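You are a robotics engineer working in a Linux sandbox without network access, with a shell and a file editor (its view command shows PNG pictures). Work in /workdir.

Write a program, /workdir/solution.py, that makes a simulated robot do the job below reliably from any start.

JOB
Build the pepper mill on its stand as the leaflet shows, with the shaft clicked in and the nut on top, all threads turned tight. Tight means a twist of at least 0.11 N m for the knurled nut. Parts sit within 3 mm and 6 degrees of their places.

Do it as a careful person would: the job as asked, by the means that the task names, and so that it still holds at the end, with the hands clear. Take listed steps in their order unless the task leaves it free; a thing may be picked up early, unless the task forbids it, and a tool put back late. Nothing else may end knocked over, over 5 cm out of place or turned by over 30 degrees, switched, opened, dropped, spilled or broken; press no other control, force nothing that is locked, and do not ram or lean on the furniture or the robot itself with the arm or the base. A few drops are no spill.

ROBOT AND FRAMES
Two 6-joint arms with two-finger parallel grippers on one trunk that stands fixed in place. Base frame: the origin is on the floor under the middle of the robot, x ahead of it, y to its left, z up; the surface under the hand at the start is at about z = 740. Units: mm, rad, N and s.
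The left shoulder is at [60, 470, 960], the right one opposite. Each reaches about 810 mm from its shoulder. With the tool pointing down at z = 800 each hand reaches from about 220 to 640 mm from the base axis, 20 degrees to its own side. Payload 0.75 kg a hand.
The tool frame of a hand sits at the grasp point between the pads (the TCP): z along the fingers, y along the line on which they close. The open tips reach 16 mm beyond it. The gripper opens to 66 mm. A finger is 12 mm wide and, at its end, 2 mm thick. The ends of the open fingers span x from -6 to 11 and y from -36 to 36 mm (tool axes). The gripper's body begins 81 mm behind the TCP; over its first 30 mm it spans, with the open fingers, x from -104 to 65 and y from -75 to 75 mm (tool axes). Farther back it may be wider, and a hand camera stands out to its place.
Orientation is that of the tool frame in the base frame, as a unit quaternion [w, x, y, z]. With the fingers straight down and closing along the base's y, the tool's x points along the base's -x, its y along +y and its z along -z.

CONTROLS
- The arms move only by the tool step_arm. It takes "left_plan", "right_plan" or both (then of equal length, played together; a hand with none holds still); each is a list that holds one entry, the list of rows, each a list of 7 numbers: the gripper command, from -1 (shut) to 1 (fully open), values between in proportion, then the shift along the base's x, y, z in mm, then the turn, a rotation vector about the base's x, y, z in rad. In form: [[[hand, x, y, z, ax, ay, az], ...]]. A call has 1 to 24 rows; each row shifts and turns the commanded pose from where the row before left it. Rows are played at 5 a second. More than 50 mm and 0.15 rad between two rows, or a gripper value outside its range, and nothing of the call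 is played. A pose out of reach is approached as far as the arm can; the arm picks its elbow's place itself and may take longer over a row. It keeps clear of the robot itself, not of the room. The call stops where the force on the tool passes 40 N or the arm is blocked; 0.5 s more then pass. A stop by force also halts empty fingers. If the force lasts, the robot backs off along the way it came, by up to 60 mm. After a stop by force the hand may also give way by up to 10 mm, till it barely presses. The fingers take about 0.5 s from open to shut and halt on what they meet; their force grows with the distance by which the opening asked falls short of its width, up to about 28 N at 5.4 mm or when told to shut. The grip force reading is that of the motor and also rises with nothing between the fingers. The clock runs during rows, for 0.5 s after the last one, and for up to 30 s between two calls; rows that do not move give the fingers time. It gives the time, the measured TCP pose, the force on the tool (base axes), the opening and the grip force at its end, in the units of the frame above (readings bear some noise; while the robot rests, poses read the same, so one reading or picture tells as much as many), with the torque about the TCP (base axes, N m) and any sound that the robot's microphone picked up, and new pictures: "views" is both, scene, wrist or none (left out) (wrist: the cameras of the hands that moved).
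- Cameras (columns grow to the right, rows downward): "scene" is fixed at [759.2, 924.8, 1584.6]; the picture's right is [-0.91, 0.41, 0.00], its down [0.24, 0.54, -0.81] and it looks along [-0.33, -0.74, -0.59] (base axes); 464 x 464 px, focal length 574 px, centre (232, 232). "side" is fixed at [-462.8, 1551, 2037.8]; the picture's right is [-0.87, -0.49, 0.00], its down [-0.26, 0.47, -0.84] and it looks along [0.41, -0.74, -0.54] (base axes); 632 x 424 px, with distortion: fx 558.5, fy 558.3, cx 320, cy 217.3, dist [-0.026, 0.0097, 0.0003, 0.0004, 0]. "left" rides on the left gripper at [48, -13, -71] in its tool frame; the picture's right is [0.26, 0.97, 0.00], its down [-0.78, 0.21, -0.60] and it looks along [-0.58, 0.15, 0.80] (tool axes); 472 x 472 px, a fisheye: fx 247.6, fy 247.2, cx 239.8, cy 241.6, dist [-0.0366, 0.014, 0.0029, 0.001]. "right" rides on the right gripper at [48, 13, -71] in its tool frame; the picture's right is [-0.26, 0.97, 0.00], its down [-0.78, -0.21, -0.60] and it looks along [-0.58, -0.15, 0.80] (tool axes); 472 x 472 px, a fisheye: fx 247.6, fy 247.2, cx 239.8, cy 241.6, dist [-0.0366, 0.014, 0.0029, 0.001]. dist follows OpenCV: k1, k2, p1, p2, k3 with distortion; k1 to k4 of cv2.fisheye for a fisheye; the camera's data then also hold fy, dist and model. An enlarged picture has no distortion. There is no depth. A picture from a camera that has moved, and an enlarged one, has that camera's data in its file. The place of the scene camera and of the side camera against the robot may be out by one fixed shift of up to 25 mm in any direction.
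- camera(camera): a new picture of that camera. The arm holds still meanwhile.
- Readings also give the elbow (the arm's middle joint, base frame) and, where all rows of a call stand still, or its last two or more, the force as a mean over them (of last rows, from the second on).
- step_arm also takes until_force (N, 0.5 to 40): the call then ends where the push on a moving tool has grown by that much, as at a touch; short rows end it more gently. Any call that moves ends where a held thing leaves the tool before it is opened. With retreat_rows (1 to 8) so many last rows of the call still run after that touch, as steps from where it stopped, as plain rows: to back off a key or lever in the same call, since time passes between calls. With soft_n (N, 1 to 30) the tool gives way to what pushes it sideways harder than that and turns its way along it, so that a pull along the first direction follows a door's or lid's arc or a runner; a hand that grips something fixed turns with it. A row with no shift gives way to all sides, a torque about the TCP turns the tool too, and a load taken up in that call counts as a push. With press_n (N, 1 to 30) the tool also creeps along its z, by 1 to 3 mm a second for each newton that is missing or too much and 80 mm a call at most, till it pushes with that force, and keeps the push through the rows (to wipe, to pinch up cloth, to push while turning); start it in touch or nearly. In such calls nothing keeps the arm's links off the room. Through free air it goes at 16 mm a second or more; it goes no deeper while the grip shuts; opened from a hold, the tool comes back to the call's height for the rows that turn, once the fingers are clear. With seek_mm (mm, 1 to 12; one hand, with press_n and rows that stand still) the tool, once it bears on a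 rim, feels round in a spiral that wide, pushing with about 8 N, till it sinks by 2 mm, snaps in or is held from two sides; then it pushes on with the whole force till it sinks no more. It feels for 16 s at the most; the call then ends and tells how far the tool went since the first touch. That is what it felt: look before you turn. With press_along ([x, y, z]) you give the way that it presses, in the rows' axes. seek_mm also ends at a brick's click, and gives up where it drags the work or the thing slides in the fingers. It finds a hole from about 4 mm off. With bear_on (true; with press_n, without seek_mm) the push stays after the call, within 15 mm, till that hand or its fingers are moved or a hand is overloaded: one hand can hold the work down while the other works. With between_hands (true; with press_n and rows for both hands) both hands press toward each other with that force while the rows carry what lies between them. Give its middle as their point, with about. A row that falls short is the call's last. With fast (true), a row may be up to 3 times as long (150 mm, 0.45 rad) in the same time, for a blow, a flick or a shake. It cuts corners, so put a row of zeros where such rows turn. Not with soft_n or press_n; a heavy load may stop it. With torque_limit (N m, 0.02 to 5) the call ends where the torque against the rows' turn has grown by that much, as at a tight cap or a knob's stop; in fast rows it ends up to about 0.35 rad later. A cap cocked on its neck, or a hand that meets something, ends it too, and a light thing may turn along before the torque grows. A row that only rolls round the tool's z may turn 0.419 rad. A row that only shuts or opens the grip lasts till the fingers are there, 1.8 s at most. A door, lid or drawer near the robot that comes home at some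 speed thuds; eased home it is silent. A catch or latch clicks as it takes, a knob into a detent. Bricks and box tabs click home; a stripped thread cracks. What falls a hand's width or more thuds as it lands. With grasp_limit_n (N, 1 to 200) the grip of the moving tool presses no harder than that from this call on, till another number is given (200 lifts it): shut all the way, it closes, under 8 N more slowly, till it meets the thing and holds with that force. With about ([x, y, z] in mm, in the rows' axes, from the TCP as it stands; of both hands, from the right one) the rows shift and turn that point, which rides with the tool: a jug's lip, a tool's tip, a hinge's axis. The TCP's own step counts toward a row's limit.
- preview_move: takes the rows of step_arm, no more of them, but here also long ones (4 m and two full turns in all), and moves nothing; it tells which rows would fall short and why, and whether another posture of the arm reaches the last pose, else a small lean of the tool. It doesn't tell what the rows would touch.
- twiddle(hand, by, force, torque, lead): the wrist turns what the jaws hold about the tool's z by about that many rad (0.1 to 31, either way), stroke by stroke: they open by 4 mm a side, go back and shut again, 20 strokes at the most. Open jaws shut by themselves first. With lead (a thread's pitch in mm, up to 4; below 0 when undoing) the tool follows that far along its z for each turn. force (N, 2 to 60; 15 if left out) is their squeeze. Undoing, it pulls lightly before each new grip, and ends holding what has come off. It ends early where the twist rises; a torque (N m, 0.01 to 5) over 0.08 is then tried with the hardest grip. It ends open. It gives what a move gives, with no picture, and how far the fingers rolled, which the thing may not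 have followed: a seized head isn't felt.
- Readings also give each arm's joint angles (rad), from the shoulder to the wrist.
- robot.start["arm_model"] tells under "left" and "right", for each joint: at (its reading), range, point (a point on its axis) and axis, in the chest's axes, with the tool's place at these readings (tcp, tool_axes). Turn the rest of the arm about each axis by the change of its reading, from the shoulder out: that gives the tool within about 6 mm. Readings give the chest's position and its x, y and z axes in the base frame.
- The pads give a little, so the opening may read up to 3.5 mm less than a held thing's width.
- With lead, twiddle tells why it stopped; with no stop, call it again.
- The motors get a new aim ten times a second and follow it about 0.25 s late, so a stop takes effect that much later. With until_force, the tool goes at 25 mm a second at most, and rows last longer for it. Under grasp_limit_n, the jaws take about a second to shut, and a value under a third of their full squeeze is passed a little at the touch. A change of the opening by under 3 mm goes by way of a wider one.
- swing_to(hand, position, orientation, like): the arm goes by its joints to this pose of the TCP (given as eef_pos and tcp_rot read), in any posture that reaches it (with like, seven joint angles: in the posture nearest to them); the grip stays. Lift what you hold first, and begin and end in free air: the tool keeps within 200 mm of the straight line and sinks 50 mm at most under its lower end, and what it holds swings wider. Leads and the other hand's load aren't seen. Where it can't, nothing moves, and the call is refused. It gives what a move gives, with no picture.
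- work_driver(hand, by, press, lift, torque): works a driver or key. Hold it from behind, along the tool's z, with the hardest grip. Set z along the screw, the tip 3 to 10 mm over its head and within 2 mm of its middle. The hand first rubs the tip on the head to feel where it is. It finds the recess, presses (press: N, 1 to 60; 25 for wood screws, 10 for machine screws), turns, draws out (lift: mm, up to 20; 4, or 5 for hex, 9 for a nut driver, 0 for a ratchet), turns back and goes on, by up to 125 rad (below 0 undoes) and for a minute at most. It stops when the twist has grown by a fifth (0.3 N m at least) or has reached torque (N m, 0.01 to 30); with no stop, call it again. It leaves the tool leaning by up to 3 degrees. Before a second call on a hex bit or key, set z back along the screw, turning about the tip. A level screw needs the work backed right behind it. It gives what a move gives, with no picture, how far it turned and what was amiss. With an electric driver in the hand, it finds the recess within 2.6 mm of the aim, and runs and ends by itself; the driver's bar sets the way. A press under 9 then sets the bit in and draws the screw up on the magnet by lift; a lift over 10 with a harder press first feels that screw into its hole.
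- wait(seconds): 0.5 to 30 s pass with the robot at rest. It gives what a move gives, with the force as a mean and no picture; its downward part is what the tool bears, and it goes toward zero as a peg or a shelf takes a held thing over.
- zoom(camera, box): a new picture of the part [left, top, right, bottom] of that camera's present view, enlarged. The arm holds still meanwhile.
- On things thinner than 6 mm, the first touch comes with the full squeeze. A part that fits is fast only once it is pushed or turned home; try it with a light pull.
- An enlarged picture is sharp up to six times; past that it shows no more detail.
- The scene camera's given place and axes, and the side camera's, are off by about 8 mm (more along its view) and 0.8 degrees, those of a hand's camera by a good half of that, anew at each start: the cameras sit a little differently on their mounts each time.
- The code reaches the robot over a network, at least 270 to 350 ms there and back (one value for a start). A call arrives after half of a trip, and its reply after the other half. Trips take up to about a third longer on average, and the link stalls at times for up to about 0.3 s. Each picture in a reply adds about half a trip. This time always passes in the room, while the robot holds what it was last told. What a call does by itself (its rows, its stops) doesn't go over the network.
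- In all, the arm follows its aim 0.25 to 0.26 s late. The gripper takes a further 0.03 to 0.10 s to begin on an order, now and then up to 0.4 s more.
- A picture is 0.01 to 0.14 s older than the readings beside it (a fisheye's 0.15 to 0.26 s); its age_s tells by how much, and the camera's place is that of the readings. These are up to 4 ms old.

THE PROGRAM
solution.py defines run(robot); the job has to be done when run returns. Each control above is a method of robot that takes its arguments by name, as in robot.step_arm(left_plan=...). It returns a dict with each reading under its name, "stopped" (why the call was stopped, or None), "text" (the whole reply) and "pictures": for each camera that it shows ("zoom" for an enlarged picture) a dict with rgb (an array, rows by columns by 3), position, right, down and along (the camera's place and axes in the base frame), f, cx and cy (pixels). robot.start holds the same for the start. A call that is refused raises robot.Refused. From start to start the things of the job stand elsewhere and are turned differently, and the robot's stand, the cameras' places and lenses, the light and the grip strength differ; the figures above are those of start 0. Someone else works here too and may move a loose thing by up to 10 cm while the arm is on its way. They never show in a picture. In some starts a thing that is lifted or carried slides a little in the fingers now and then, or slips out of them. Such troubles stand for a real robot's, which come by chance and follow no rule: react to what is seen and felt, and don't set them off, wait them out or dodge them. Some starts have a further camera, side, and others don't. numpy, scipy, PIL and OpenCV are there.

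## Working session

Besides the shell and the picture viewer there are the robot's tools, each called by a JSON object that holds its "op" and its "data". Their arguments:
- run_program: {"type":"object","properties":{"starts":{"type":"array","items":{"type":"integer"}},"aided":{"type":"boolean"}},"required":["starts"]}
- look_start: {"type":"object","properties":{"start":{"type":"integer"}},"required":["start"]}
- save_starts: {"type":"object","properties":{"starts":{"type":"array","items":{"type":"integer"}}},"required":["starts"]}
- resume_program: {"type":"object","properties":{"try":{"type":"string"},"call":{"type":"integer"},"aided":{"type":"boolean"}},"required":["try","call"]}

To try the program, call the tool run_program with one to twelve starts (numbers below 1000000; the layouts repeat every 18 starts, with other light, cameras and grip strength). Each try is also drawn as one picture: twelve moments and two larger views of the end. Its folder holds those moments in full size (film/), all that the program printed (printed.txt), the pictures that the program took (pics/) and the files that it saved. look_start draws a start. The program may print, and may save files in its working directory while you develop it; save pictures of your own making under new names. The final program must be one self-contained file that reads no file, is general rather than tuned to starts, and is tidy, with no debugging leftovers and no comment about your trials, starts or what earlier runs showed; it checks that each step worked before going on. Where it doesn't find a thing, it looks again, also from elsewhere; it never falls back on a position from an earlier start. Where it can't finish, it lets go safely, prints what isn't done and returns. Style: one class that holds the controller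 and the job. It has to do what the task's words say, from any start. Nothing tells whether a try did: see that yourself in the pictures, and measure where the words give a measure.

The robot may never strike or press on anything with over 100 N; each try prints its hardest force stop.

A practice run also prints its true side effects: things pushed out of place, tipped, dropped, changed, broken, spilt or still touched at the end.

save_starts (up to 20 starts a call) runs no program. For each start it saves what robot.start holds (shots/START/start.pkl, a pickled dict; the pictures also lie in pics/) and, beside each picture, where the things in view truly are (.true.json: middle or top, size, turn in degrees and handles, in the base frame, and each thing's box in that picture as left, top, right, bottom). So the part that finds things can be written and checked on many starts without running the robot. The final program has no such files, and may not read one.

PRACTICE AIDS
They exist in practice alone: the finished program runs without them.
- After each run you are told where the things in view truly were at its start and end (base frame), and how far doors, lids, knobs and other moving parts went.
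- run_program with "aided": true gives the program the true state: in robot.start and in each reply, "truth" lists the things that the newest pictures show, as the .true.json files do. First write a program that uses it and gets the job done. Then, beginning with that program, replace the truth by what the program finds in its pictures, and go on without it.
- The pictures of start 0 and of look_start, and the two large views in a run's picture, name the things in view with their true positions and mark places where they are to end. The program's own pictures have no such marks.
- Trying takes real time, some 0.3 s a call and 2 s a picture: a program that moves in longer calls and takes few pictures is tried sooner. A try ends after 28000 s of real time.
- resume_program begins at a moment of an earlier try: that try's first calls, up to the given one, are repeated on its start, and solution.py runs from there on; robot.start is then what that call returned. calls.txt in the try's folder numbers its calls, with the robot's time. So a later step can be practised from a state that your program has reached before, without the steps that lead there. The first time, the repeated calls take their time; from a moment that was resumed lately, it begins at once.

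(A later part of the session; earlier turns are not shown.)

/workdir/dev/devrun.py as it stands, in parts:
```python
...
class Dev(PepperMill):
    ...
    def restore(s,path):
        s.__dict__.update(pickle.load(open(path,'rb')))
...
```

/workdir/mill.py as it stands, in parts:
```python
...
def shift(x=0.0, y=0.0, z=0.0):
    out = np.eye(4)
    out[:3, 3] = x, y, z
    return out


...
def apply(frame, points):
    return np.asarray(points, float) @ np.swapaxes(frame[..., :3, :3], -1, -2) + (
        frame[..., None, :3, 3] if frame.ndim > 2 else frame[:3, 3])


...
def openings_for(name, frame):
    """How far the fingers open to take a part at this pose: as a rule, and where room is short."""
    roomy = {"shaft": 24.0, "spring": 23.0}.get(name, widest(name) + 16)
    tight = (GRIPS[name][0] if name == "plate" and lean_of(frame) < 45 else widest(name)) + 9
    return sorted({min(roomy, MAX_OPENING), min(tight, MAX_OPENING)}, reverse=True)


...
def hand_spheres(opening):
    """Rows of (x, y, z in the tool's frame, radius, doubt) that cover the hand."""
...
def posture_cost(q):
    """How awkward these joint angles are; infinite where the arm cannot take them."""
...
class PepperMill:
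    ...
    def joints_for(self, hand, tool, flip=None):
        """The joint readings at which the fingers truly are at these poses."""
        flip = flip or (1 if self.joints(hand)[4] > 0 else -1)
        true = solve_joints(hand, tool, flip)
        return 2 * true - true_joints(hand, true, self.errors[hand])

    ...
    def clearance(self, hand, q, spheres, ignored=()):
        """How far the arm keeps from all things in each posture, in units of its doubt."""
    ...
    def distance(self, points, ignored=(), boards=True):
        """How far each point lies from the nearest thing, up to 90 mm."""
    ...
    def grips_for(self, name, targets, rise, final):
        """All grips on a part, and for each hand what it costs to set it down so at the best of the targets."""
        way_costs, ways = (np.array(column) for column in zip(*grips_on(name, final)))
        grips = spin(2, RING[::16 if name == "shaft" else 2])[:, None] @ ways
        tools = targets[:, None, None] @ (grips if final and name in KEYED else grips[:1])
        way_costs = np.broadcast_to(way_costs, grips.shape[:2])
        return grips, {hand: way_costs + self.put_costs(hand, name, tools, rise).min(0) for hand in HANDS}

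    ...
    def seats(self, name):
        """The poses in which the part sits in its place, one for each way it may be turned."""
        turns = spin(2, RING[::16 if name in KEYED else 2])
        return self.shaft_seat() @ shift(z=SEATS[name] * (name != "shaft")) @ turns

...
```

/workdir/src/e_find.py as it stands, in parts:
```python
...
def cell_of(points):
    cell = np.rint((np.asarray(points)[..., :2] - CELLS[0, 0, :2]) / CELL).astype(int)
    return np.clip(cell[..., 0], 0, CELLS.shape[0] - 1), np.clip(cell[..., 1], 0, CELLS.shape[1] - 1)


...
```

{"op": "run_program", "data": {"starts": [39,40,41,43,47,52,54,62,67,74], "aided": true}}

```text
start 39: the program ran to its end; ended at 1357 s after 837 calls; force stops 0; side effects: none; picture: runs/035_start39/film.png
truly, at the start (base frame, mm): mill stand middle [510.0, 46.0, 751.0], turned 180.0 degrees; grinding ring middle [372.0, 19.0, 747.0], turned -124.0 degrees; mill spring middle [460.0, -447.0, 751.0], turned -30.0 degrees; mill foot middle [591.0, 309.0, 760.0], turned -29.0 degrees; mill band middle [497.0, 549.0, 749.0], turned -126.0 degrees; mill waist middle [313.0, 132.0, 765.0], turned 97.0 degrees; mill window middle [308.0, 440.0, 754.0], turned -76.0 degrees; mill shoulder middle [491.0, 173.0, 755.0], turned 87.0 degrees; guide bush middle [385.0, -407.0, 758.0], turned 180.0 degrees; drive plate middle [296.0, -243.0, 746.0], turned 43.0 degrees; mill head middle [410.0, 252.0, 773.0], turned -57.0 degrees; mill shaft middle [329.0, -125.0, 850.0], turned 161.0 degrees; knurled nut middle [534.0, -83.0, 749.0], turned -13.0 degrees; mill body board middle [455.0, 360.0, 745.0], turned -90.0 degrees; mill works board middle [448.0, -262.0, 751.0], turned -89.0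 degrees
truly, at the end (base frame, mm): mill stand middle [510.0, 46.0, 751.0], turned 180.0 degrees; grinding ring middle [511.0, 46.0, 773.0], turned -145.0 degrees; mill spring middle [511.0, 46.0, 791.0], turned -76.0 degrees; mill foot middle [512.0, 45.0, 787.0], turned 65.0 degrees; mill band middle [512.0, 46.0, 812.0], turned -51.0 degrees; mill waist middle [512.0, 46.0, 841.0], turned 24.0 degrees; mill window middle [511.0, 46.0, 875.0], turned 53.0 degrees; mill shoulder middle [511.0, 46.0, 900.0], turned 167.0 degrees; guide bush middle [510.0, 46.0, 915.0], turned 105.0 degrees; drive plate middle [510.0, 46.0, 929.0], turned 176.0 degrees; mill head middle [510.0, 46.0, 938.0], turned -174.0 degrees; mill shaft middle [510.0, 46.0, 862.0], turned -94.0 degrees; knurled nut middle [510.0, 46.0, 969.0], turned -61.0 degrees; checked napkin middle [411.0, -632.0, 755.0], its own corners [[436.0, -598.0, 741.0], [472.0, -725.0, 741.0], [437.0, -589.0, 749.0], [352.0, -537.0, 741.0]], 31% lying open; mill body board middle [455.0, 360.0, 745.0], turned -90.0 degrees; mill works board middle [448.0, -262.0, 751.0], turned -89.0 degrees
The mill is built, its nut is tight and its shaft is clicked in.

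start 40: the program ran to its end; ended at 1399 s after 854 calls; force stops 0; side effects: none; picture: runs/035_start40/film.png
truly, at the start (base frame, mm): mill stand middle [505.0, 27.0, 751.0], turned -71.0 degrees; grinding ring middle [587.0, -222.0, 747.0], turned -109.0 degrees; mill spring middle [562.0, -403.0, 751.0], turned 122.0 degrees; mill foot middle [531.0, 523.0, 767.0], turned -79.0 degrees; mill band middle [310.0, 152.0, 749.0], turned -69.0 degrees; mill waist middle [308.0, 448.0, 765.0], turned -89.0 degrees; mill window middle [595.0, 434.0, 754.0], turned 41.0 degrees; mill shoulder middle [384.0, 457.0, 765.0], turned -23.0 degrees; guide bush middle [367.0, -303.0, 758.0], turned -99.0 degrees; drive plate middle [508.0, -103.0, 746.0], turned -125.0 degrees; mill head middle [557.0, 307.0, 770.0], turned -76.0 degrees; mill shaft middle [586.0, -110.0, 850.0], turned 75.0 degrees; knurled nut middle [469.0, -429.0, 749.0], turned -143.0 degrees; mill body board middle [455.0, 360.0, 745.0], turned -90.0 degrees; mill works board middle [412.0, -265.0, 751.0], turned -87.0 degrees
truly, at the end (base frame, mm): mill stand middle [505.0, 27.0, 751.0], turned -71.0 degrees; grinding ring middle [505.0, 27.0, 773.0], turned -174.0 degrees; mill foot middle [506.0, 27.0, 787.0], turned -175.0 degrees; mill band middle [506.0, 28.0, 812.0], turned 94.0 degrees; mill waist middle [505.0, 28.0, 841.0], turned 180.0 degrees; mill window middle [505.0, 28.0, 875.0], turned 89.0 degrees; mill shoulder middle [505.0, 27.0, 900.0], turned 141.0 degrees; guide bush middle [505.0, 27.0, 915.0], turned 69.0 degrees; drive plate middle [505.0, 27.0, 929.0], turned -165.0 degrees; mill head middle [506.0, 27.0, 938.0], turned -117.0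 degrees; mill shaft middle [505.0, 27.0, 862.0], turned 106.0 degrees; knurled nut middle [505.0, 27.0, 969.0], turned 57.0 degrees; checked napkin middle [411.0, -632.0, 755.0], its own corners [[436.0, -599.0, 741.0], [472.0, -725.0, 741.0], [437.0, -589.0, 749.0], [352.0, -537.0, 741.0]], 31% lying open; mill body board middle [455.0, 360.0, 745.0], turned -90.0 degrees; mill works board middle [412.0, -265.0, 751.0], turned -87.0 degrees
The mill is built, its nut is tight and its shaft is clicked in.

start 41: the program ran to its end; ended at 1532 s after 976 calls; force stops 0; side effects: none; picture: runs/035_start41/film.png
truly, at the start (base frame, mm): mill stand middle [552.0, 4.0, 751.0], turned -12.0 degrees; grinding ring middle [503.0, -308.0, 757.0], turned -70.0 degrees; mill spring middle [414.0, -404.0, 761.0], turned 177.0 degrees; mill foot middle [592.0, 325.0, 760.0], turned 67.0 degrees; mill band middle [529.0, 506.0, 759.0], turned 17.0 degrees; mill waist middle [332.0, 85.0, 765.0], turned -47.0 degrees; mill window middle [464.0, 342.0, 764.0], turned 126.0 degrees; mill shoulder middle [323.0, 342.0, 755.0], turned 61.0 degrees; guide bush middle [315.0, -131.0, 748.0], turned 53.0 degrees; drive plate middle [286.0, -208.0, 746.0], turned -5.0 degrees; mill head middle [320.0, 247.0, 763.0], turned 48.0 degrees; mill shaft middle [483.0, -544.0, 755.0], turned -179.0 degrees; knurled nut middle [428.0, -162.0, 759.0], turned 16.0 degrees; mill body board middle [469.0, 360.0, 745.0], turned -88.0 degrees; mill works board middle [455.0, -260.0, 751.0], turned -90.0 degrees
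truly, at the end (base frame, mm): mill stand middle [552.0, 4.0, 751.0], turned -12.0 degrees; grinding ring middle [552.0, 5.0, 773.0], turned -96.0 degrees; mill foot middle [553.0, 4.0, 787.0], turned -37.0 degrees; mill band middle [553.0, 4.0, 812.0], turned 93.0 degrees; mill waist middle [553.0, 5.0, 841.0], turned 33.0 degrees; mill window middle [552.0, 5.0, 875.0], turned 2.0 degrees; mill shoulder middle [552.0, 5.0, 900.0], turned -47.0 degrees; guide bush middle [552.0, 4.0, 915.0], turned 158.0 degrees; drive plate middle [552.0, 4.0, 929.0], turned 165.0 degrees; mill head middle [552.0, 4.0, 938.0], turned -75.0 degrees; mill shaft middle [552.0, 4.0, 862.0], turned -15.0 degrees; knurled nut middle [552.0, 4.0, 969.0], turned 0.0 degrees; checked napkin middle [414.0, -633.0, 754.0], its own corners [[450.0, -603.0, 741.0], [471.0, -727.0, 741.0], [440.0, -587.0, 748.0], [351.0, -538.0, 741.0]], 31% lying open; mill body board middle [469.0, 359.0, 745.0], turned -88.0 degrees; mill works board middle [455.0, -260.0, 751.0], turned -90.0 degrees
The mill is built, its nut is tight and its shaft is clicked in.

start 43: the program ran to its end; ended at 705 s after 346 calls; force stops 0; side effects: none; picture: runs/035_start43/film.png
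truly, at the start (base frame, mm): mill stand middle [448.0, 75.0, 751.0], turned 26.0 degrees; grinding ring middle [360.0, -72.0, 747.0], turned 160.0 degrees; mill spring middle [647.0, -283.0, 751.0], turned -111.0 degrees; mill foot middle [441.0, 593.0, 760.0], turned -37.0 degrees; mill band middle [458.0, 378.0, 759.0], turned 91.0 degrees; mill waist middle [557.0, 240.0, 771.0], turned -80.0 degrees; mill window middle [633.0, 549.0, 754.0], turned 42.0 degrees; mill shoulder middle [535.0, 324.0, 765.0], turned 1.0 degrees; guide bush middle [637.0, -69.0, 748.0], turned -14.0 degrees; drive plate middle [589.0, -265.0, 756.0], turned -63.0 degrees; mill head middle [636.0, 115.0, 763.0], turned 85.0 degrees; mill shaft middle [271.0, -139.0, 735.0], turned -83.0 degrees; knurled nut middle [628.0, -363.0, 749.0], turned -22.0 degrees; mill works board middle [505.0, -210.0, 751.0], turned -90.0 degrees; mill body board middle [505.0, 410.0, 745.0], turned -90.0 degrees
truly, at the end (base frame, mm): mill stand middle [448.0, 75.0, 751.0], turned 26.0 degrees; grinding ring middle [447.0, 76.0, 773.0], turned -84.0 degrees; mill spring middle [448.0, 75.0, 791.0], turned -93.0 degrees; mill foot middle [448.0, 75.0, 787.0], turned -54.0 degrees; mill band middle [458.0, 378.0, 759.0], turned 91.0 degrees; mill waist middle [557.0, 240.0, 771.0], turned -80.0 degrees; mill window middle [633.0, 549.0, 754.0], turned 42.0 degrees; mill shoulder middle [535.0, 324.0, 765.0], turned 1.0 degrees; guide bush middle [637.0, -69.0, 748.0], turned -14.0 degrees; drive plate middle [589.0, -265.0, 756.0], turned -63.0 degrees; mill head middle [636.0, 115.0, 763.0], turned 85.0 degrees; mill shaft middle [448.0, 75.0, 862.0], turned 116.0 degrees; knurled nut middle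 [628.0, -363.0, 749.0], turned -22.0 degrees; checked napkin middle [461.0, -582.0, 755.0], its own corners [[486.0, -549.0, 741.0], [522.0, -675.0, 741.0], [487.0, -539.0, 749.0], [402.0, -487.0, 741.0]], 31% lying open; mill body board middle [505.0, 410.0, 745.0], turned -90.0 degrees
Not done: the band is not in its place (no grip on the band is within reach). Still to put on: band, waist, window, shoulder, bush, plate, head, nut. The nut may not be tight.

start 47: the program ran to its end; ended at 1787 s after 1032 calls; force stops 0; side effects: none; picture: runs/035_start47/film.png
truly, at the start (base frame, mm): mill stand middle [439.0, 19.0, 751.0], turned 119.0 degrees; grinding ring middle [562.0, -156.0, 747.0], turned -62.0 degrees; mill spring middle [570.0, -394.0, 746.0], turned 98.0 degrees; mill foot middle [396.0, 491.0, 760.0], turned -63.0 degrees; mill band middle [602.0, 300.0, 755.0], turned 17.0 degrees; mill waist middle [594.0, -58.0, 765.0], turned -131.0 degrees; mill window middle [597.0, 408.0, 760.0], turned 95.0 degrees; mill shoulder middle [319.0, 215.0, 755.0], turned -112.0 degrees; guide bush middle [454.0, -489.0, 748.0], turned 155.0 degrees; drive plate middle [487.0, -256.0, 756.0], turned -88.0 degrees; mill head middle [319.0, 374.0, 763.0], turned 2.0 degrees; mill shaft middle [479.0, -140.0, 850.0], turned -162.0 degrees; knurled nut middle [405.0, -287.0, 759.0], turned 124.0 degrees; mill body board middle [489.0, 308.0, 745.0], turned -88.0 degrees; mill works board middle [464.0, -316.0, 751.0], turned -87.0 degrees
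truly, at the end (base frame, mm): mill stand middle [439.0, 20.0, 751.0], turned 119.0 degrees; grinding ring middle [439.0, 20.0, 773.0], turned -39.0 degrees; mill spring middle [439.0, 20.0, 791.0], turned 177.0 degrees; mill foot middle [439.0, 19.0, 787.0], turned -60.0 degrees; mill band middle [439.0, 19.0, 812.0], turned -93.0 degrees; mill waist middle [438.0, 19.0, 841.0], turned -59.0 degrees; mill window middle [439.0, 19.0, 875.0], turned 1.0 degrees; mill shoulder middle [439.0, 20.0, 900.0], turned -41.0 degrees; guide bush middle [439.0, 19.0, 915.0], turned 139.0 degrees; drive plate middle [439.0, 20.0, 929.0], turned 25.0 degrees; mill head middle [439.0, 19.0, 938.0], turned 104.0 degrees; mill shaft middle [439.0, 20.0, 862.0], turned 115.0 degrees; knurled nut middle [439.0, 20.0, 969.0], turned 16.0 degrees; checked napkin middle [411.0, -682.0, 755.0], its own corners [[436.0, -649.0, 741.0], [472.0, -775.0, 741.0], [437.0, -639.0, 749.0], [352.0, -587.0, 741.0]], 31% lying open; mill works board middle [464.0, -316.0, 751.0], turned -87.0 degrees; mill body board middle [489.0, 308.0, 745.0], turned -88.0 degrees
The mill is built, its nut is tight and its shaft is clicked in.

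start 52: the program ran to its end; ended at 1423 s after 844 calls; force stops 0; side effects: none; picture: runs/035_start52/film.png
truly, at the start (base frame, mm): mill stand middle [368.0, 14.0, 751.0], turned 3.0 degrees; grinding ring middle [327.0, -141.0, 747.0], turned 155.0 degrees; mill spring middle [401.0, -143.0, 751.0], turned -105.0 degrees; mill foot middle [580.0, 216.0, 760.0], turned 16.0 degrees; mill band middle [597.0, 61.0, 749.0], turned -145.0 degrees; mill waist middle [593.0, -75.0, 765.0], turned 115.0 degrees; mill window middle [488.0, 400.0, 764.0], turned 28.0 degrees; mill shoulder middle [444.0, 251.0, 765.0], turned 67.0 degrees; guide bush middle [572.0, -522.0, 748.0], turned 6.0 degrees; drive plate middle [513.0, -296.0, 753.0], turned -134.0 degrees; mill head middle [324.0, 233.0, 763.0], turned -109.0 degrees; mill shaft middle [316.0, -482.0, 860.0], turned -160.0 degrees; knurled nut middle [439.0, -242.0, 759.0], turned 24.0 degrees; mill body board middle [455.0, 260.0, 745.0], turned -90.0 degrees
truly, at the end (base frame, mm): mill stand middle [369.0, 15.0, 751.0], turned 3.0 degrees; grinding ring middle [369.0, 15.0, 773.0], turned 107.0 degrees; mill spring middle [369.0, 15.0, 791.0], turned -108.0 degrees; mill foot middle [370.0, 16.0, 787.0], turned -128.0 degrees; mill band middle [371.0, 16.0, 812.0], turned 100.0 degrees; mill waist middle [371.0, 16.0, 841.0], turned 157.0 degrees; mill window middle [370.0, 16.0, 875.0], turned 117.0 degrees; mill shoulder middle [370.0, 15.0, 900.0], turned -55.0 degrees; guide bush middle [369.0, 15.0, 915.0], turned 42.0 degrees; drive plate middle [368.0, 15.0, 929.0], turned -90.0 degrees; mill head middle [369.0, 15.0, 938.0], turned 71.0 degrees; mill shaft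 middle [369.0, 15.0, 862.0], turned 90.0 degrees; knurled nut middle [369.0, 15.0, 969.0], turned -132.0 degrees; mill works board middle [396.0, -374.0, 751.0], turned -103.0 degrees; mill body board middle [455.0, 260.0, 745.0], turned -90.0 degrees; checked napkin middle [411.0, -732.0, 755.0], its own corners [[436.0, -699.0, 741.0], [472.0, -825.0, 741.0], [437.0, -689.0, 749.0], [352.0, -637.0, 741.0]], 31% lying open
The mill is built, its nut is tight and its shaft is clicked in.

start 54: the program ran to its end; ended at 1487 s after 923 calls; force stops 0; side effects: none; picture: runs/035_start54/film.png
truly, at the start (base frame, mm): mill stand middle [557.0, -150.0, 751.0], turned -121.0 degrees; grinding ring middle [462.0, -639.0, 747.0], turned -92.0 degrees; mill spring middle [388.0, -18.0, 751.0], turned 174.0 degrees; mill foot middle [568.0, 282.0, 766.0], turned -135.0 degrees; mill band middle [322.0, 145.0, 749.0], turned 23.0 degrees; mill waist middle [460.0, 26.0, 775.0], turned -86.0 degrees; mill window middle [354.0, 288.0, 762.0], turned -141.0 degrees; mill shoulder middle [589.0, 14.0, 755.0], turned 65.0 degrees; guide bush middle [325.0, -235.0, 748.0], turned 147.0 degrees; drive plate middle [493.0, -422.0, 756.0], turned -123.0 degrees; mill head middle [308.0, -79.0, 763.0], turned -95.0 degrees; mill shaft middle [554.0, -305.0, 850.0], turned 153.0 degrees; knurled nut middle [390.0, -253.0, 749.0], turned 12.0 degrees; mill body board middle [455.0, 160.0, 745.0], turned -90.0 degrees; mill works board middle [448.0, -470.0, 751.0], turned -83.0 degrees
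truly, at the end (base frame, mm): mill stand middle [557.0, -150.0, 751.0], turned -121.0 degrees; grinding ring middle [558.0, -150.0, 773.0], turned -143.0 degrees; mill spring middle [558.0, -150.0, 791.0], turned 148.0 degrees; mill foot middle [559.0, -150.0, 787.0], turned 98.0 degrees; mill band middle [559.0, -150.0, 812.0], turned 63.0 degrees; mill waist middle [559.0, -150.0, 841.0], turned -93.0 degrees; mill window middle [559.0, -150.0, 875.0], turned -72.0 degrees; mill shoulder middle [558.0, -150.0, 900.0], turned -23.0 degrees; guide bush middle [558.0, -150.0, 915.0], turned 26.0 degrees; drive plate middle [558.0, -150.0, 929.0], turned 146.0 degrees; mill head middle [558.0, -150.0, 938.0], turned -174.0 degrees; mill shaft middle [557.0, -150.0, 862.0], turned 56.0 degrees; knurled nut middle [557.0, -150.0, 969.0], turned 99.0 degrees; mill works board middle [448.0, -470.0, 751.0], turned -83.0 degrees
The mill is built, its nut is tight and its shaft is clicked in.

start 62: the program ran to its end; ended at 1551 s after 897 calls; force stops 0; side effects: none; picture: runs/035_start62/film.png
truly, at the start (base frame, mm): mill stand middle [359.0, -121.0, 751.0], turned -158.0 degrees; grinding ring middle [559.0, -496.0, 747.0], turned -131.0 degrees; mill spring middle [265.0, -334.0, 751.0], turned -111.0 degrees; mill foot middle [523.0, 294.0, 767.0], turned 135.0 degrees; mill band middle [535.0, -12.0, 749.0], turned -142.0 degrees; mill waist middle [273.0, 89.0, 765.0], turned 103.0 degrees; mill window middle [342.0, 281.0, 764.0], turned -177.0 degrees; mill shoulder middle [427.0, 298.0, 765.0], turned -157.0 degrees; guide bush middle [460.0, -263.0, 754.0], turned 49.0 degrees; drive plate middle [424.0, -373.0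, 756.0], turned 31.0 degrees; mill head middle [505.0, 173.0, 773.0], turned 82.0 degrees; mill shaft middle [387.0, -558.0, 860.0], turned -6.0 degrees; knurled nut middle [539.0, -328.0, 749.0], turned -152.0 degrees; mill body board middle [427.0, 202.0, 745.0], turned -85.0 degrees; mill works board middle [434.0, -430.0, 751.0], turned -77.0 degrees
truly, at the end (base frame, mm): mill stand middle [359.0, -121.0, 751.0], turned -158.0 degrees; grinding ring middle [360.0, -121.0, 773.0], turned 151.0 degrees; mill spring middle [359.0, -120.0, 791.0], turned 15.0 degrees; mill foot middle [360.0, -122.0, 787.0], turned 1.0 degrees; mill band middle [360.0, -122.0, 812.0], turned 107.0 degrees; mill waist middle [361.0, -123.0, 841.0], turned 158.0 degrees; mill window middle [361.0, -122.0, 875.0], turned 77.0 degrees; mill shoulder middle [360.0, -121.0, 900.0], turned 47.0 degrees; guide bush middle [359.0, -121.0, 915.0], turned -52.0 degrees; drive plate middle [359.0, -121.0, 929.0], turned -161.0 degrees; mill head middle [359.0, -121.0, 938.0], turned -37.0 degrees; mill shaft middle [359.0, -121.0, 862.0], turned 19.0 degrees; knurled nut middle [359.0, -121.0, 969.0], turned 88.0 degrees; mill works board middle [434.0, -430.0, 751.0], turned -77.0 degrees
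The mill is built, its nut is tight and its shaft is clicked in.

start 67: the program ran to its end; ended at 473 s after 211 calls; force stops 0; side effects: none; picture: runs/035_start67/film.png
truly, at the start (base frame, mm): mill stand middle [581.0, -103.0, 751.0], turned 107.0 degrees; grinding ring middle [390.0, -404.0, 757.0], turned 61.0 degrees; mill spring middle [317.0, -354.0, 751.0], turned 63.0 degrees; mill foot middle [365.0, 232.0, 760.0], turned -149.0 degrees; mill band middle [316.0, -3.0, 749.0], turned -58.0 degrees; mill waist middle [596.0, 297.0, 775.0], turned 147.0 degrees; mill window middle [594.0, 178.0, 761.0], turned 27.0 degrees; mill shoulder middle [352.0, -156.0, 755.0], turned -10.0 degrees; guide bush middle [325.0, -539.0, 748.0], turned 75.0 degrees; drive plate middle [341.0, -235.0, 746.0], turned 147.0 degrees; mill head middle [469.0, 225.0, 773.0], turned -170.0 degrees; mill shaft middle [592.0, -531.0, 850.0], turned -102.0 degrees; knurled nut middle [587.0, -378.0, 749.0], turned 161.0 degrees; mill works board middle [455.0, -460.0, 751.0], turned -90.0 degrees; mill body board middle [494.0, 202.0, 745.0], turned -100.0 degrees
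truly, at the end (base frame, mm): mill stand middle [581.0, -103.0, 751.0], turned 107.0 degrees; grinding ring middle [390.0, -404.0, 757.0], turned 61.0 degrees; mill spring middle [317.0, -354.0, 751.0], turned 63.0 degrees; mill foot middle [365.0, 232.0, 760.0], turned -149.0 degrees; mill band middle [316.0, -3.0, 749.0], turned -58.0 degrees; mill waist middle [596.0, 297.0, 775.0], turned 147.0 degrees; mill window middle [594.0, 178.0, 761.0], turned 27.0 degrees; mill shoulder middle [352.0, -156.0, 755.0], turned -10.0 degrees; guide bush middle [325.0, -539.0, 748.0], turned 75.0 degrees; drive plate middle [341.0, -235.0, 746.0], turned 147.0 degrees; mill head middle [469.0, 225.0, 773.0], turned -170.0 degrees; mill shaft middle [581.0, -103.0, 862.0], turned -163.0 degrees; knurled nut middle [587.0, -378.0, 749.0], turned 161.0 degrees; mill works board middle [455.0, -460.0, 751.0], turned -90.0 degrees
Not done: the ring is not in its place (no grip on the ring is within reach). Still to put on: ring, spring, foot, band, waist, window, shoulder, bush, plate, head, nut. The nut may not be tight.

start 74: the program ran to its end; ended at 1419 s after 880 calls; force stops 0; side effects: none; picture: runs/035_start74/film.png
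truly, at the start (base frame, mm): mill stand middle [520.0, -49.0, 751.0], turned 11.0 degrees; grinding ring middle [357.0, -31.0, 747.0], turned -59.0 degrees; mill spring middle [529.0, -185.0, 751.0], turned -77.0 degrees; mill foot middle [564.0, 73.0, 760.0], turned 63.0 degrees; mill band middle [375.0, 149.0, 756.0], turned 112.0 degrees; mill waist middle [323.0, 248.0, 765.0], turned 57.0 degrees; mill window middle [491.0, 388.0, 764.0], turned -138.0 degrees; mill shoulder middle [318.0, 388.0, 755.0], turned -139.0 degrees; guide bush middle [398.0, -159.0, 748.0], turned 144.0 degrees; drive plate middle [618.0, -338.0, 746.0], turned -143.0 degrees; mill head middle [467.0, 170.0, 773.0], turned 2.0 degrees; mill shaft middle [422.0, -556.0, 850.0], turned -143.0 degrees; knurled nut middle [523.0, -227.0, 759.0], turned 78.0 degrees; mill body board middle [482.0, 263.0, 745.0], turned -91.0 degrees; mill works board middle [455.0, -360.0, 751.0], turned -90.0 degrees
truly, at the end (base frame, mm): mill stand middle [520.0, -49.0, 751.0], turned 11.0 degrees; grinding ring middle [520.0, -49.0, 773.0], turned 168.0 degrees; mill spring middle [520.0, -49.0, 791.0], turned -41.0 degrees; mill foot middle [521.0, -50.0, 787.0], turned 18.0 degrees; mill band middle [522.0, -50.0, 812.0], turned -142.0 degrees; mill waist middle [522.0, -49.0, 841.0], turned -94.0 degrees; mill window middle [521.0, -50.0, 875.0], turned -83.0 degrees; mill shoulder middle [521.0, -50.0, 900.0], turned -28.0 degrees; guide bush middle [520.0, -49.0, 915.0], turned -107.0 degrees; drive plate middle [520.0, -49.0, 929.0], turned -83.0 degrees; mill head middle [520.0, -49.0, 938.0], turned -75.0 degrees; mill shaft middle [520.0, -49.0, 862.0], turned 98.0 degrees; knurled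 nut middle [520.0, -49.0, 969.0], turned 2.0 degrees; mill works board middle [455.0, -360.0, 751.0], turned -90.0 degrees; checked napkin middle [411.0, -732.0, 755.0], its own corners [[436.0, -699.0, 741.0], [472.0, -825.0, 741.0], [437.0, -689.0, 749.0], [352.0, -637.0, 741.0]], 31% lying open
The mill is built, its nut is tight and its shaft is clicked in.
```

```bash
cd /workdir; W=190 dev/lg 035_start43 "inspect|plan|relay|TROUBLE|CHECK" | tail -14; W=190 dev/lg 035_start67 "inspect|plan|relay|TROUBLE|CHECK" | tail -16; grep -H "TROUBLE\|STOPPED\|REFUSED" runs/035_*/log.txt | grep -v "no grip" | cut -c6-170
```

```text
[328 549s] plan band inf left [4.02 -0. -4.77] lean 170 False
[328 549s] TROUBLE no grip on the band is within reach
[332 582s] inspect band e[-3.5 2.8 3.1] lean 0.1/0 score 0.93 0.32 left v [90, 91]
[332 582s] plan band inf left [4.02 -0. -4.77] lean 170 False
[332 582s] TROUBLE no grip on the band is within reach
[336 609s] inspect band e[-3.6 2.7 3.] lean 0.2/0 score 0.98 0.34 left v [92, 93]
[336 609s] plan band inf left [4.02 -0. -4.77] lean 170 False
[336 609s] TROUBLE no grip on the band is within reach
[340 637s] inspect band e[-3.4 2.8 2.9] lean 0.2/0 score 1.00 0.35 left v [94, 95]
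[340 637s] plan band inf left [4.02 -0. -4.77] lean 170 False
[340 637s] TROUBLE no grip on the band is within reach
[344 671s] inspect band e[-3.4 2.9 3.] lean 0.1/0 score 0.97 0.34 left v [96, 97]
[344 671s] plan band inf left [4.02 -0. -4.77] lean 170 False
[344 671s] TROUBLE no grip on the band is within reach
[188 296s] CHECKPOINT put_shaft real 894 cpu 138
[194 304s] inspect ring e[4.8 0.5 5.2] lean 0.4/0 score 0.90 0.38 right v [52, 53]
[194 304s] plan ring inf left [3.68 -0. -0.77] lean 170 False
[194 304s] TROUBLE no grip on the ring is within reach
[198 338s] inspect ring e[4.9 1. 5.5] lean 0.6/0 score 0.90 0.39 right v [54, 55]
[198 338s] plan ring inf left [3.68 -0. -0.77] lean 170 False
[198 338s] TROUBLE no grip on the ring is within reach
[202 372s] inspect ring e[4.9 0.8 5.5] lean 0.6/0 score 0.92 0.38 right v [56, 57]
[202 372s] plan ring inf left [3.68 -0. -0.77] lean 170 False
[202 372s] TROUBLE no grip on the ring is within reach
[206 406s] inspect ring e[4.9 0.9 5.5] lean 0.6/0 score 0.90 0.39 right v [58, 59]
[206 406s] plan ring inf left [3.68 -0. -0.77] lean 170 False
[206 406s] TROUBLE no grip on the ring is within reach
[210 440s] inspect ring e[5.1 0.8 5.6] lean 0.6/0 score 0.92 0.39 right v [60, 61]
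[210 440s] plan ring inf left [3.68 -0. -0.77] lean 170 False
[210 440s] TROUBLE no grip on the ring is within reach
035_start39/log.txt:[123 192s] REFUSED swing_to swing_to was refused: it found no way there; nothing moved [393. -61. 913.] [0.96 0.84 0.   0.79 0.16 1.19 0.88] [0.9
035_start41/log.txt:[321 498s] TROUBLE the fingers cannot get round the band
035_start41/log.txt:[343 531s] REFUSED swing_to swing_to was refused: it found no way there; nothing moved [ 499.   -5. 1129.] [ 0.94  0.75  0.    0.38 -0.41  1.31 -
035_start47/log.txt:[735 1236s] TROUBLE the head does not go home
035_start62/log.txt:[191 311s] TROUBLE the spring cannot be set down in this grip
035_start62/log.txt:[652 1061s] STOPPED swing_to stopped (right hand): the held thing left the tool; the commanded pose is now the measured one
035_start62/log.txt:[653 1062s] TROUBLE the nut has slipped out of the fingers
035_start67/log.txt:[126 201s] TROUBLE the shaft is not in the fingers
035_start74/log.txt:[237 371s] TROUBLE the foot is no longer there
```

```bash
cd /workdir; sed -n '/^def table_map/,/^def likely_spots/p' src/e_find.py; grep -n "^def " src/e_find.py | tr '\n' ' '
```

```text
def table_map(views):
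    """The table's cells, the boards, and the middles and heights of the large things on it."""
    tone = table_tones(views)
    wood = (np.abs(tone[..., 1:]).max(-1) < 0.14) & (tone[..., 0] > -0.7)
    broad = cv2.morphologyEx(wood.astype(np.uint8), cv2.MORPH_OPEN, disc(24))
    table = cv2.fillConvexPoly(np.zeros_like(broad), cv2.convexHull(cv2.findNonZero(broad)), 1)
    boards = board_obstacles(find_boards(tone, views), views)
    other = (~wood | (tone[..., 0] > 0.33)) & (cv2.erode(table, disc(6), borderValue=1) > 0)
    other = (other & (np.minimum(*(distance_to(board, CELLS) for board in boards[:2])) > 1)).astype(np.uint8)
    large = cv2.morphologyEx(cv2.morphologyEx(other, cv2.MORPH_CLOSE, disc(6)), cv2.MORPH_OPEN, disc(14))
    count, labels, facts, _ = cv2.connectedComponentsWithStats(large)
    heights, middles = np.zeros(table.shape, np.float32), []
    for n in range(1, count):
        blob = labels == n
        if facts[n, cv2.CC_STAT_AREA] * CELL ** 2 > 6000:
            rise = 2.5 * CELL * ndimage.distance_transform_edt(blob) * blob[-12:].any()
            heights[blob] = np.minimum(45 + rise, 275)[blob]
            middles.append(CELLS[blob].mean(0))
    return SimpleNamespace(table=table > 0, boards=boards, heights=heights, middles=middles)


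def ground_levels(ground, stand):
    """The height that the hand must stay above at each cell, apart from the parts and the boards."""
    heights = ground.heights * (distance_to(box(stand @ shift(z=-50), 70, 55, 25, 100), CELLS) > 0)
    table = cv2.dilate(ground.table.astype(np.uint8), disc(20))
    return np.where(table | (CELLS[..., 0] > 330), TABLE + cv2.dilate(heights, disc(14)), TABLE - 60)


def likely_spots(views, ground):
4:def middle_of(shape, frame): 8:def lowest(shape, frame): 14:def resting_poses(name): 37:def at_rest(shape, frame, rise): 43:def level_at(height): 48:def near(expected, distance, angle): 53:def best_views(views, spot, count): 60:def locate(name, spot, views, frames, within, coarse=1.4): 76:def evidence(shape, frame, views): 87:def best_turn(shape, frame, views, prior): 95:def ball(across, up, step): 102:def search(shape, frames, views, shifts, size, prior, count): 115:def refit(shape, frames, views, prior, across, up, slack=0.0004): 133:def tipped(shape, frame, angles): 140:def stripes_of(view, point): 150:def coil_match(frame, view, shifts): 162:def lying_coil(frames, views, shifts): 170:def measure(name, guess, views, rise, within=14.0): 203:def pose_on_mill(name, shape, seat, views): 214:def tones(view, pixels): 220:def all_tones(view): 224:def greyness(view): 230:def colour_of(shape, frame, views): 242:def table_tone(view, tint=None): 255:def colour_miss(name, tone): 261:def wood_round(shape, frame, views): 275:def likeness(name, shape, frame, views, close=True): 290:def match(name, frame, views, close): 303:def cell_of(points): 308:def disc(radius): 313:def on_map(view, image): 321:def table_tones(views): 331:def box(frame, half_x, half_y, radius, height): 339:def distance_to(obstacle, points): 346:def find_boards(tone, views): 367:def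 board_obstacles(boards, views): 380:def table_map(views): 401:def ground_levels(ground, stand): 408:def likely_spots(views, ground): 434:def sightings(name, spots, views, frames): 448:def covers(name, frame, spot, margin): 455:def clash(first, second): 461:def share_out(found): 475:def identify(names, spots, views, found): 
```

```bash
cd /workdir; cat > dev/t_why.py <<'E'
from devrun import *
class O(Dev):
    def __init__(s,ck): s.restore(ck); s.reading={}
    def say(s,*a): print(*a)
run,ck,n,x,y,z,lvl=sys.argv[1:8]
d=O('/workdir/runs/%s/%s.ck'%(run,ck)); d.tried=[]
F=shift(float(x),float(y),float(z)); d.places[n]=F; print('level was',d.table_level); d.table_level=float(lvl)
for b in d.ground.boards: print(b.low.round(),b.high.round())
print({k:v[:3,3].round().tolist() for k,v in d.places.items()})
print(d.ground.levels[cell_of(F[:3,3])])
g,_=d.grips_for(n,d.seats(n),40,False)
op=openings_for(n,F)[-1]; sp=hand_spheres(op)
for h in HANDS:
    tools=(F@g).reshape(-1,4,4); q=d.joints_for(h,tools,1); pc=posture_cost(q)
    lean=(180-np.degrees(np.arccos(tools[:,2,2].clip(-1,1))))*np.sign(tools[:,2,0])
    for L in (0,24,42,46):
        ok=(pc<20)&(np.abs(np.abs(lean)-L)<1)
        if not ok.any(): continue
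        room=d.clearance(h,q[ok],sp,[n]); i=room.argmax(); t=tools[ok][i]
        P=apply(t,sp[:,:3]); r=(d.distance(P,[n])-sp[:,3])/sp[:,4]; j=r.argmin()
        print(h,L,ok.sum(),'%.1f %.1f'%(room[i],r[j]),sp[j,:4],P[j].round())
im=np.clip((d.ground.levels-TABLE+60)*1.5,0,255).astype(np.uint8); cv2.imwrite('v/a.png',cv2.resize(im,None,fx=1,fy=1))
E
python3 dev/t_why.py 035_start43 put_foot band 454.5 380.8 752.5 742.9; python3 dev/t_why.py 035_start67 put_shaft ring 395 -403.5 755.3 745.3; sed -n 330,379p src/e_find.py
```

```text
level was 743.2406708882671
[ 413. -357.  744.] [600. -52. 755.]
[407. 260. 744.] [594. 566. 755.]
[ 520. -337.  755.] [ 580. -277.  767.]
[ 461. -313.  754.] [ 469. -305.  767.]
[ 453. -116.  754.] [ 463. -106.  766.]
{'stand': [447.0, 80.0, 744.0], 'shaft': [447.0, 80.0, 756.0], 'ring': [447.0, 80.0, 770.0], 'spring': [447.0, 80.0, 784.0], 'window': [623.0, 553.0, 745.0], 'bush': [640.0, -60.0, 745.0], 'shoulder': [533.0, 326.0, 745.0], 'band': [454.0, 381.0, 752.0], 'waist': [554.0, 242.0, 745.0], 'nut': [632.0, -356.0, 745.0], 'plate': [592.0, -259.0, 745.0], 'head': [638.0, 120.0, 745.0], 'foot': [447.0, 80.0, 770.0]}
740.0
left 0 93 -1.1 -1.1 [-3.3 36.8 16.5  0. ] [476. 351. 757.]
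left 24 165 -1.3 -1.3 [ -3.3 -36.8  16.5   0. ] [482. 356. 756.]
left 42 176 -1.3 -1.3 [ -3.3 -36.8  16.5   0. ] [480. 354. 756.]
left 46 172 -1.4 -1.4 [-3.3 36.8 16.5  0. ] [481. 356. 756.]
level was 744.1313057898852
[ 369. -611.  744.] [ 554. -307.  758.]
[380.  38. 743.] [615. 369. 755.]
[ 474. -592.  757.] [ 535. -532.  770.]
[ 415. -567.  756.] [ 423. -559.  769.]
[ 408. -370.  755.] [ 418. -360.  767.]
{'stand': [586.0, -103.0, 746.0], 'nut': [592.0, -377.0, 745.0], 'bush': [330.0, -538.0, 745.0], 'window': [604.0, 175.0, 745.0], 'plate': [346.0, -235.0, 745.0], 'foot': [369.0, 233.0, 743.0], 'shoulder': [357.0, -155.0, 745.0], 'head': [472.0, 224.0, 745.0], 'spring': [321.0, -354.0, 745.0], 'band': [319.0, -4.0, 745.0], 'waist': [599.0, 297.0, 745.0], 'ring': [395.0, -404.0, 755.0], 'shaft': [585.0, -103.0, 758.0]}
740.0
right 0 93 -0.2 -0.2 [-3.3 25.  16.5  0. ] [ 417. -390.  760.]
right 24 165 -0.3 -0.3 [ -3.3 -25.   16.5   0. ] [ 412. -385.  760.]
right 42 171 -0.4 -0.4 [-3.3 25.  16.5  0. ] [ 411. -384.  760.]
right 46 165 -0.4 -0.4 [-3.3 25.  16.5  0. ] [ 411. -384.  760.]

def box(frame, half_x, half_y, radius, height):
    """An obstacle: an upright prism on a rectangle that is rounded out by the radius."""
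    corners = apply(frame, list(itertools.product(*[(-size, size) for size in (half_x + radius, half_y + radius)],
                                                  (0, height))))
    return SimpleNamespace(back=inverse(frame), half=(half_x, half_y), radius=radius, height=height,
                           low=corners.min(0), high=corners.max(0))


def distance_to(obstacle, points):
    local = apply(obstacle.back, points)
    x, y = (np.abs(local[..., k]) - obstacle.half[k] for k in range(2))
    beside = np.hypot(np.maximum(x, 0), np.maximum(y, 0)) + np.minimum(np.maximum(x, y), 0) - obstacle.radius
    return np.maximum(beside, np.abs(local[..., 2] - obstacle.height / 2) - obstacle.height / 2)


def find_boards(tone, views):
    """The frames of the two boards, which are paler and yellower than the table."""
    pale = 4 * (-tone[..., 1] - tone[..., 2]) + tone[..., 0]
    woody = (np.abs(tone[..., 1:]).max(-1) < 0.25) & (tone[..., 0] > -0.4)
    pale = np.where(woody, np.clip(pale, -0.3, 1.0), 0).astype(np.float32)
    x, y = np.indices((201, 201)) * CELL - 100 * CELL
    scores, yaws, boards = np.zeros(pale.shape), np.zeros(pale.shape), []
    for yaw in np.radians(np.arange(0, 180, 2)):
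        out = np.maximum(np.abs(x * np.cos(yaw) + y * np.sin(yaw)) - 150,
                         np.abs(y * np.cos(yaw) - x * np.sin(yaw)) - 90)
        kernel = np.where(np.abs(out) < 14, -np.sign(out), 0).astype(np.float32)
        score = cv2.filter2D(pale, -1, kernel, borderType=cv2.BORDER_CONSTANT)
        scores, yaws = np.maximum(scores, score), np.where(score > scores, yaw, yaws)
    for _ in range(2):
        cell = np.unravel_index(scores.argmax(), scores.shape)
        scores[np.linalg.norm(CELLS - CELLS[cell], axis=-1) < 200] = 0
        frame = shift(*CELLS[cell][:2], TABLE) @ spin(2, yaws[cell])
        boards.append(fit(BOARD_EDGES, frame, views, level_at(TABLE), (6, 5, 4, 3, 2, 1.5, 1))[0])
    return boards


def board_obstacles(boards, views):
    """Boxes for the boards and for the fittings of the one that shows the block."""
    nearby = np.array([(x, y, 0) for x in range(-4, 5) for y in range(-4, 5)])

    def shows_block(top):
        block = top @ shift(*BOARD_FITTINGS[0][:2])
        return sweep(BLOCK_EDGES, block, best_views(views, block[:3, 3], 2), nearby).max()

    top = max((board @ shift(z=BOARD) @ spin(2, turn) for board in boards for turn in (0, np.pi)), key=shows_block)
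    return ([box(board, 150, 90, 2, BOARD) for board in boards]
            + [box(top @ shift(x, y), half, half, 2, height) for x, y, half, height in BOARD_FITTINGS])
```

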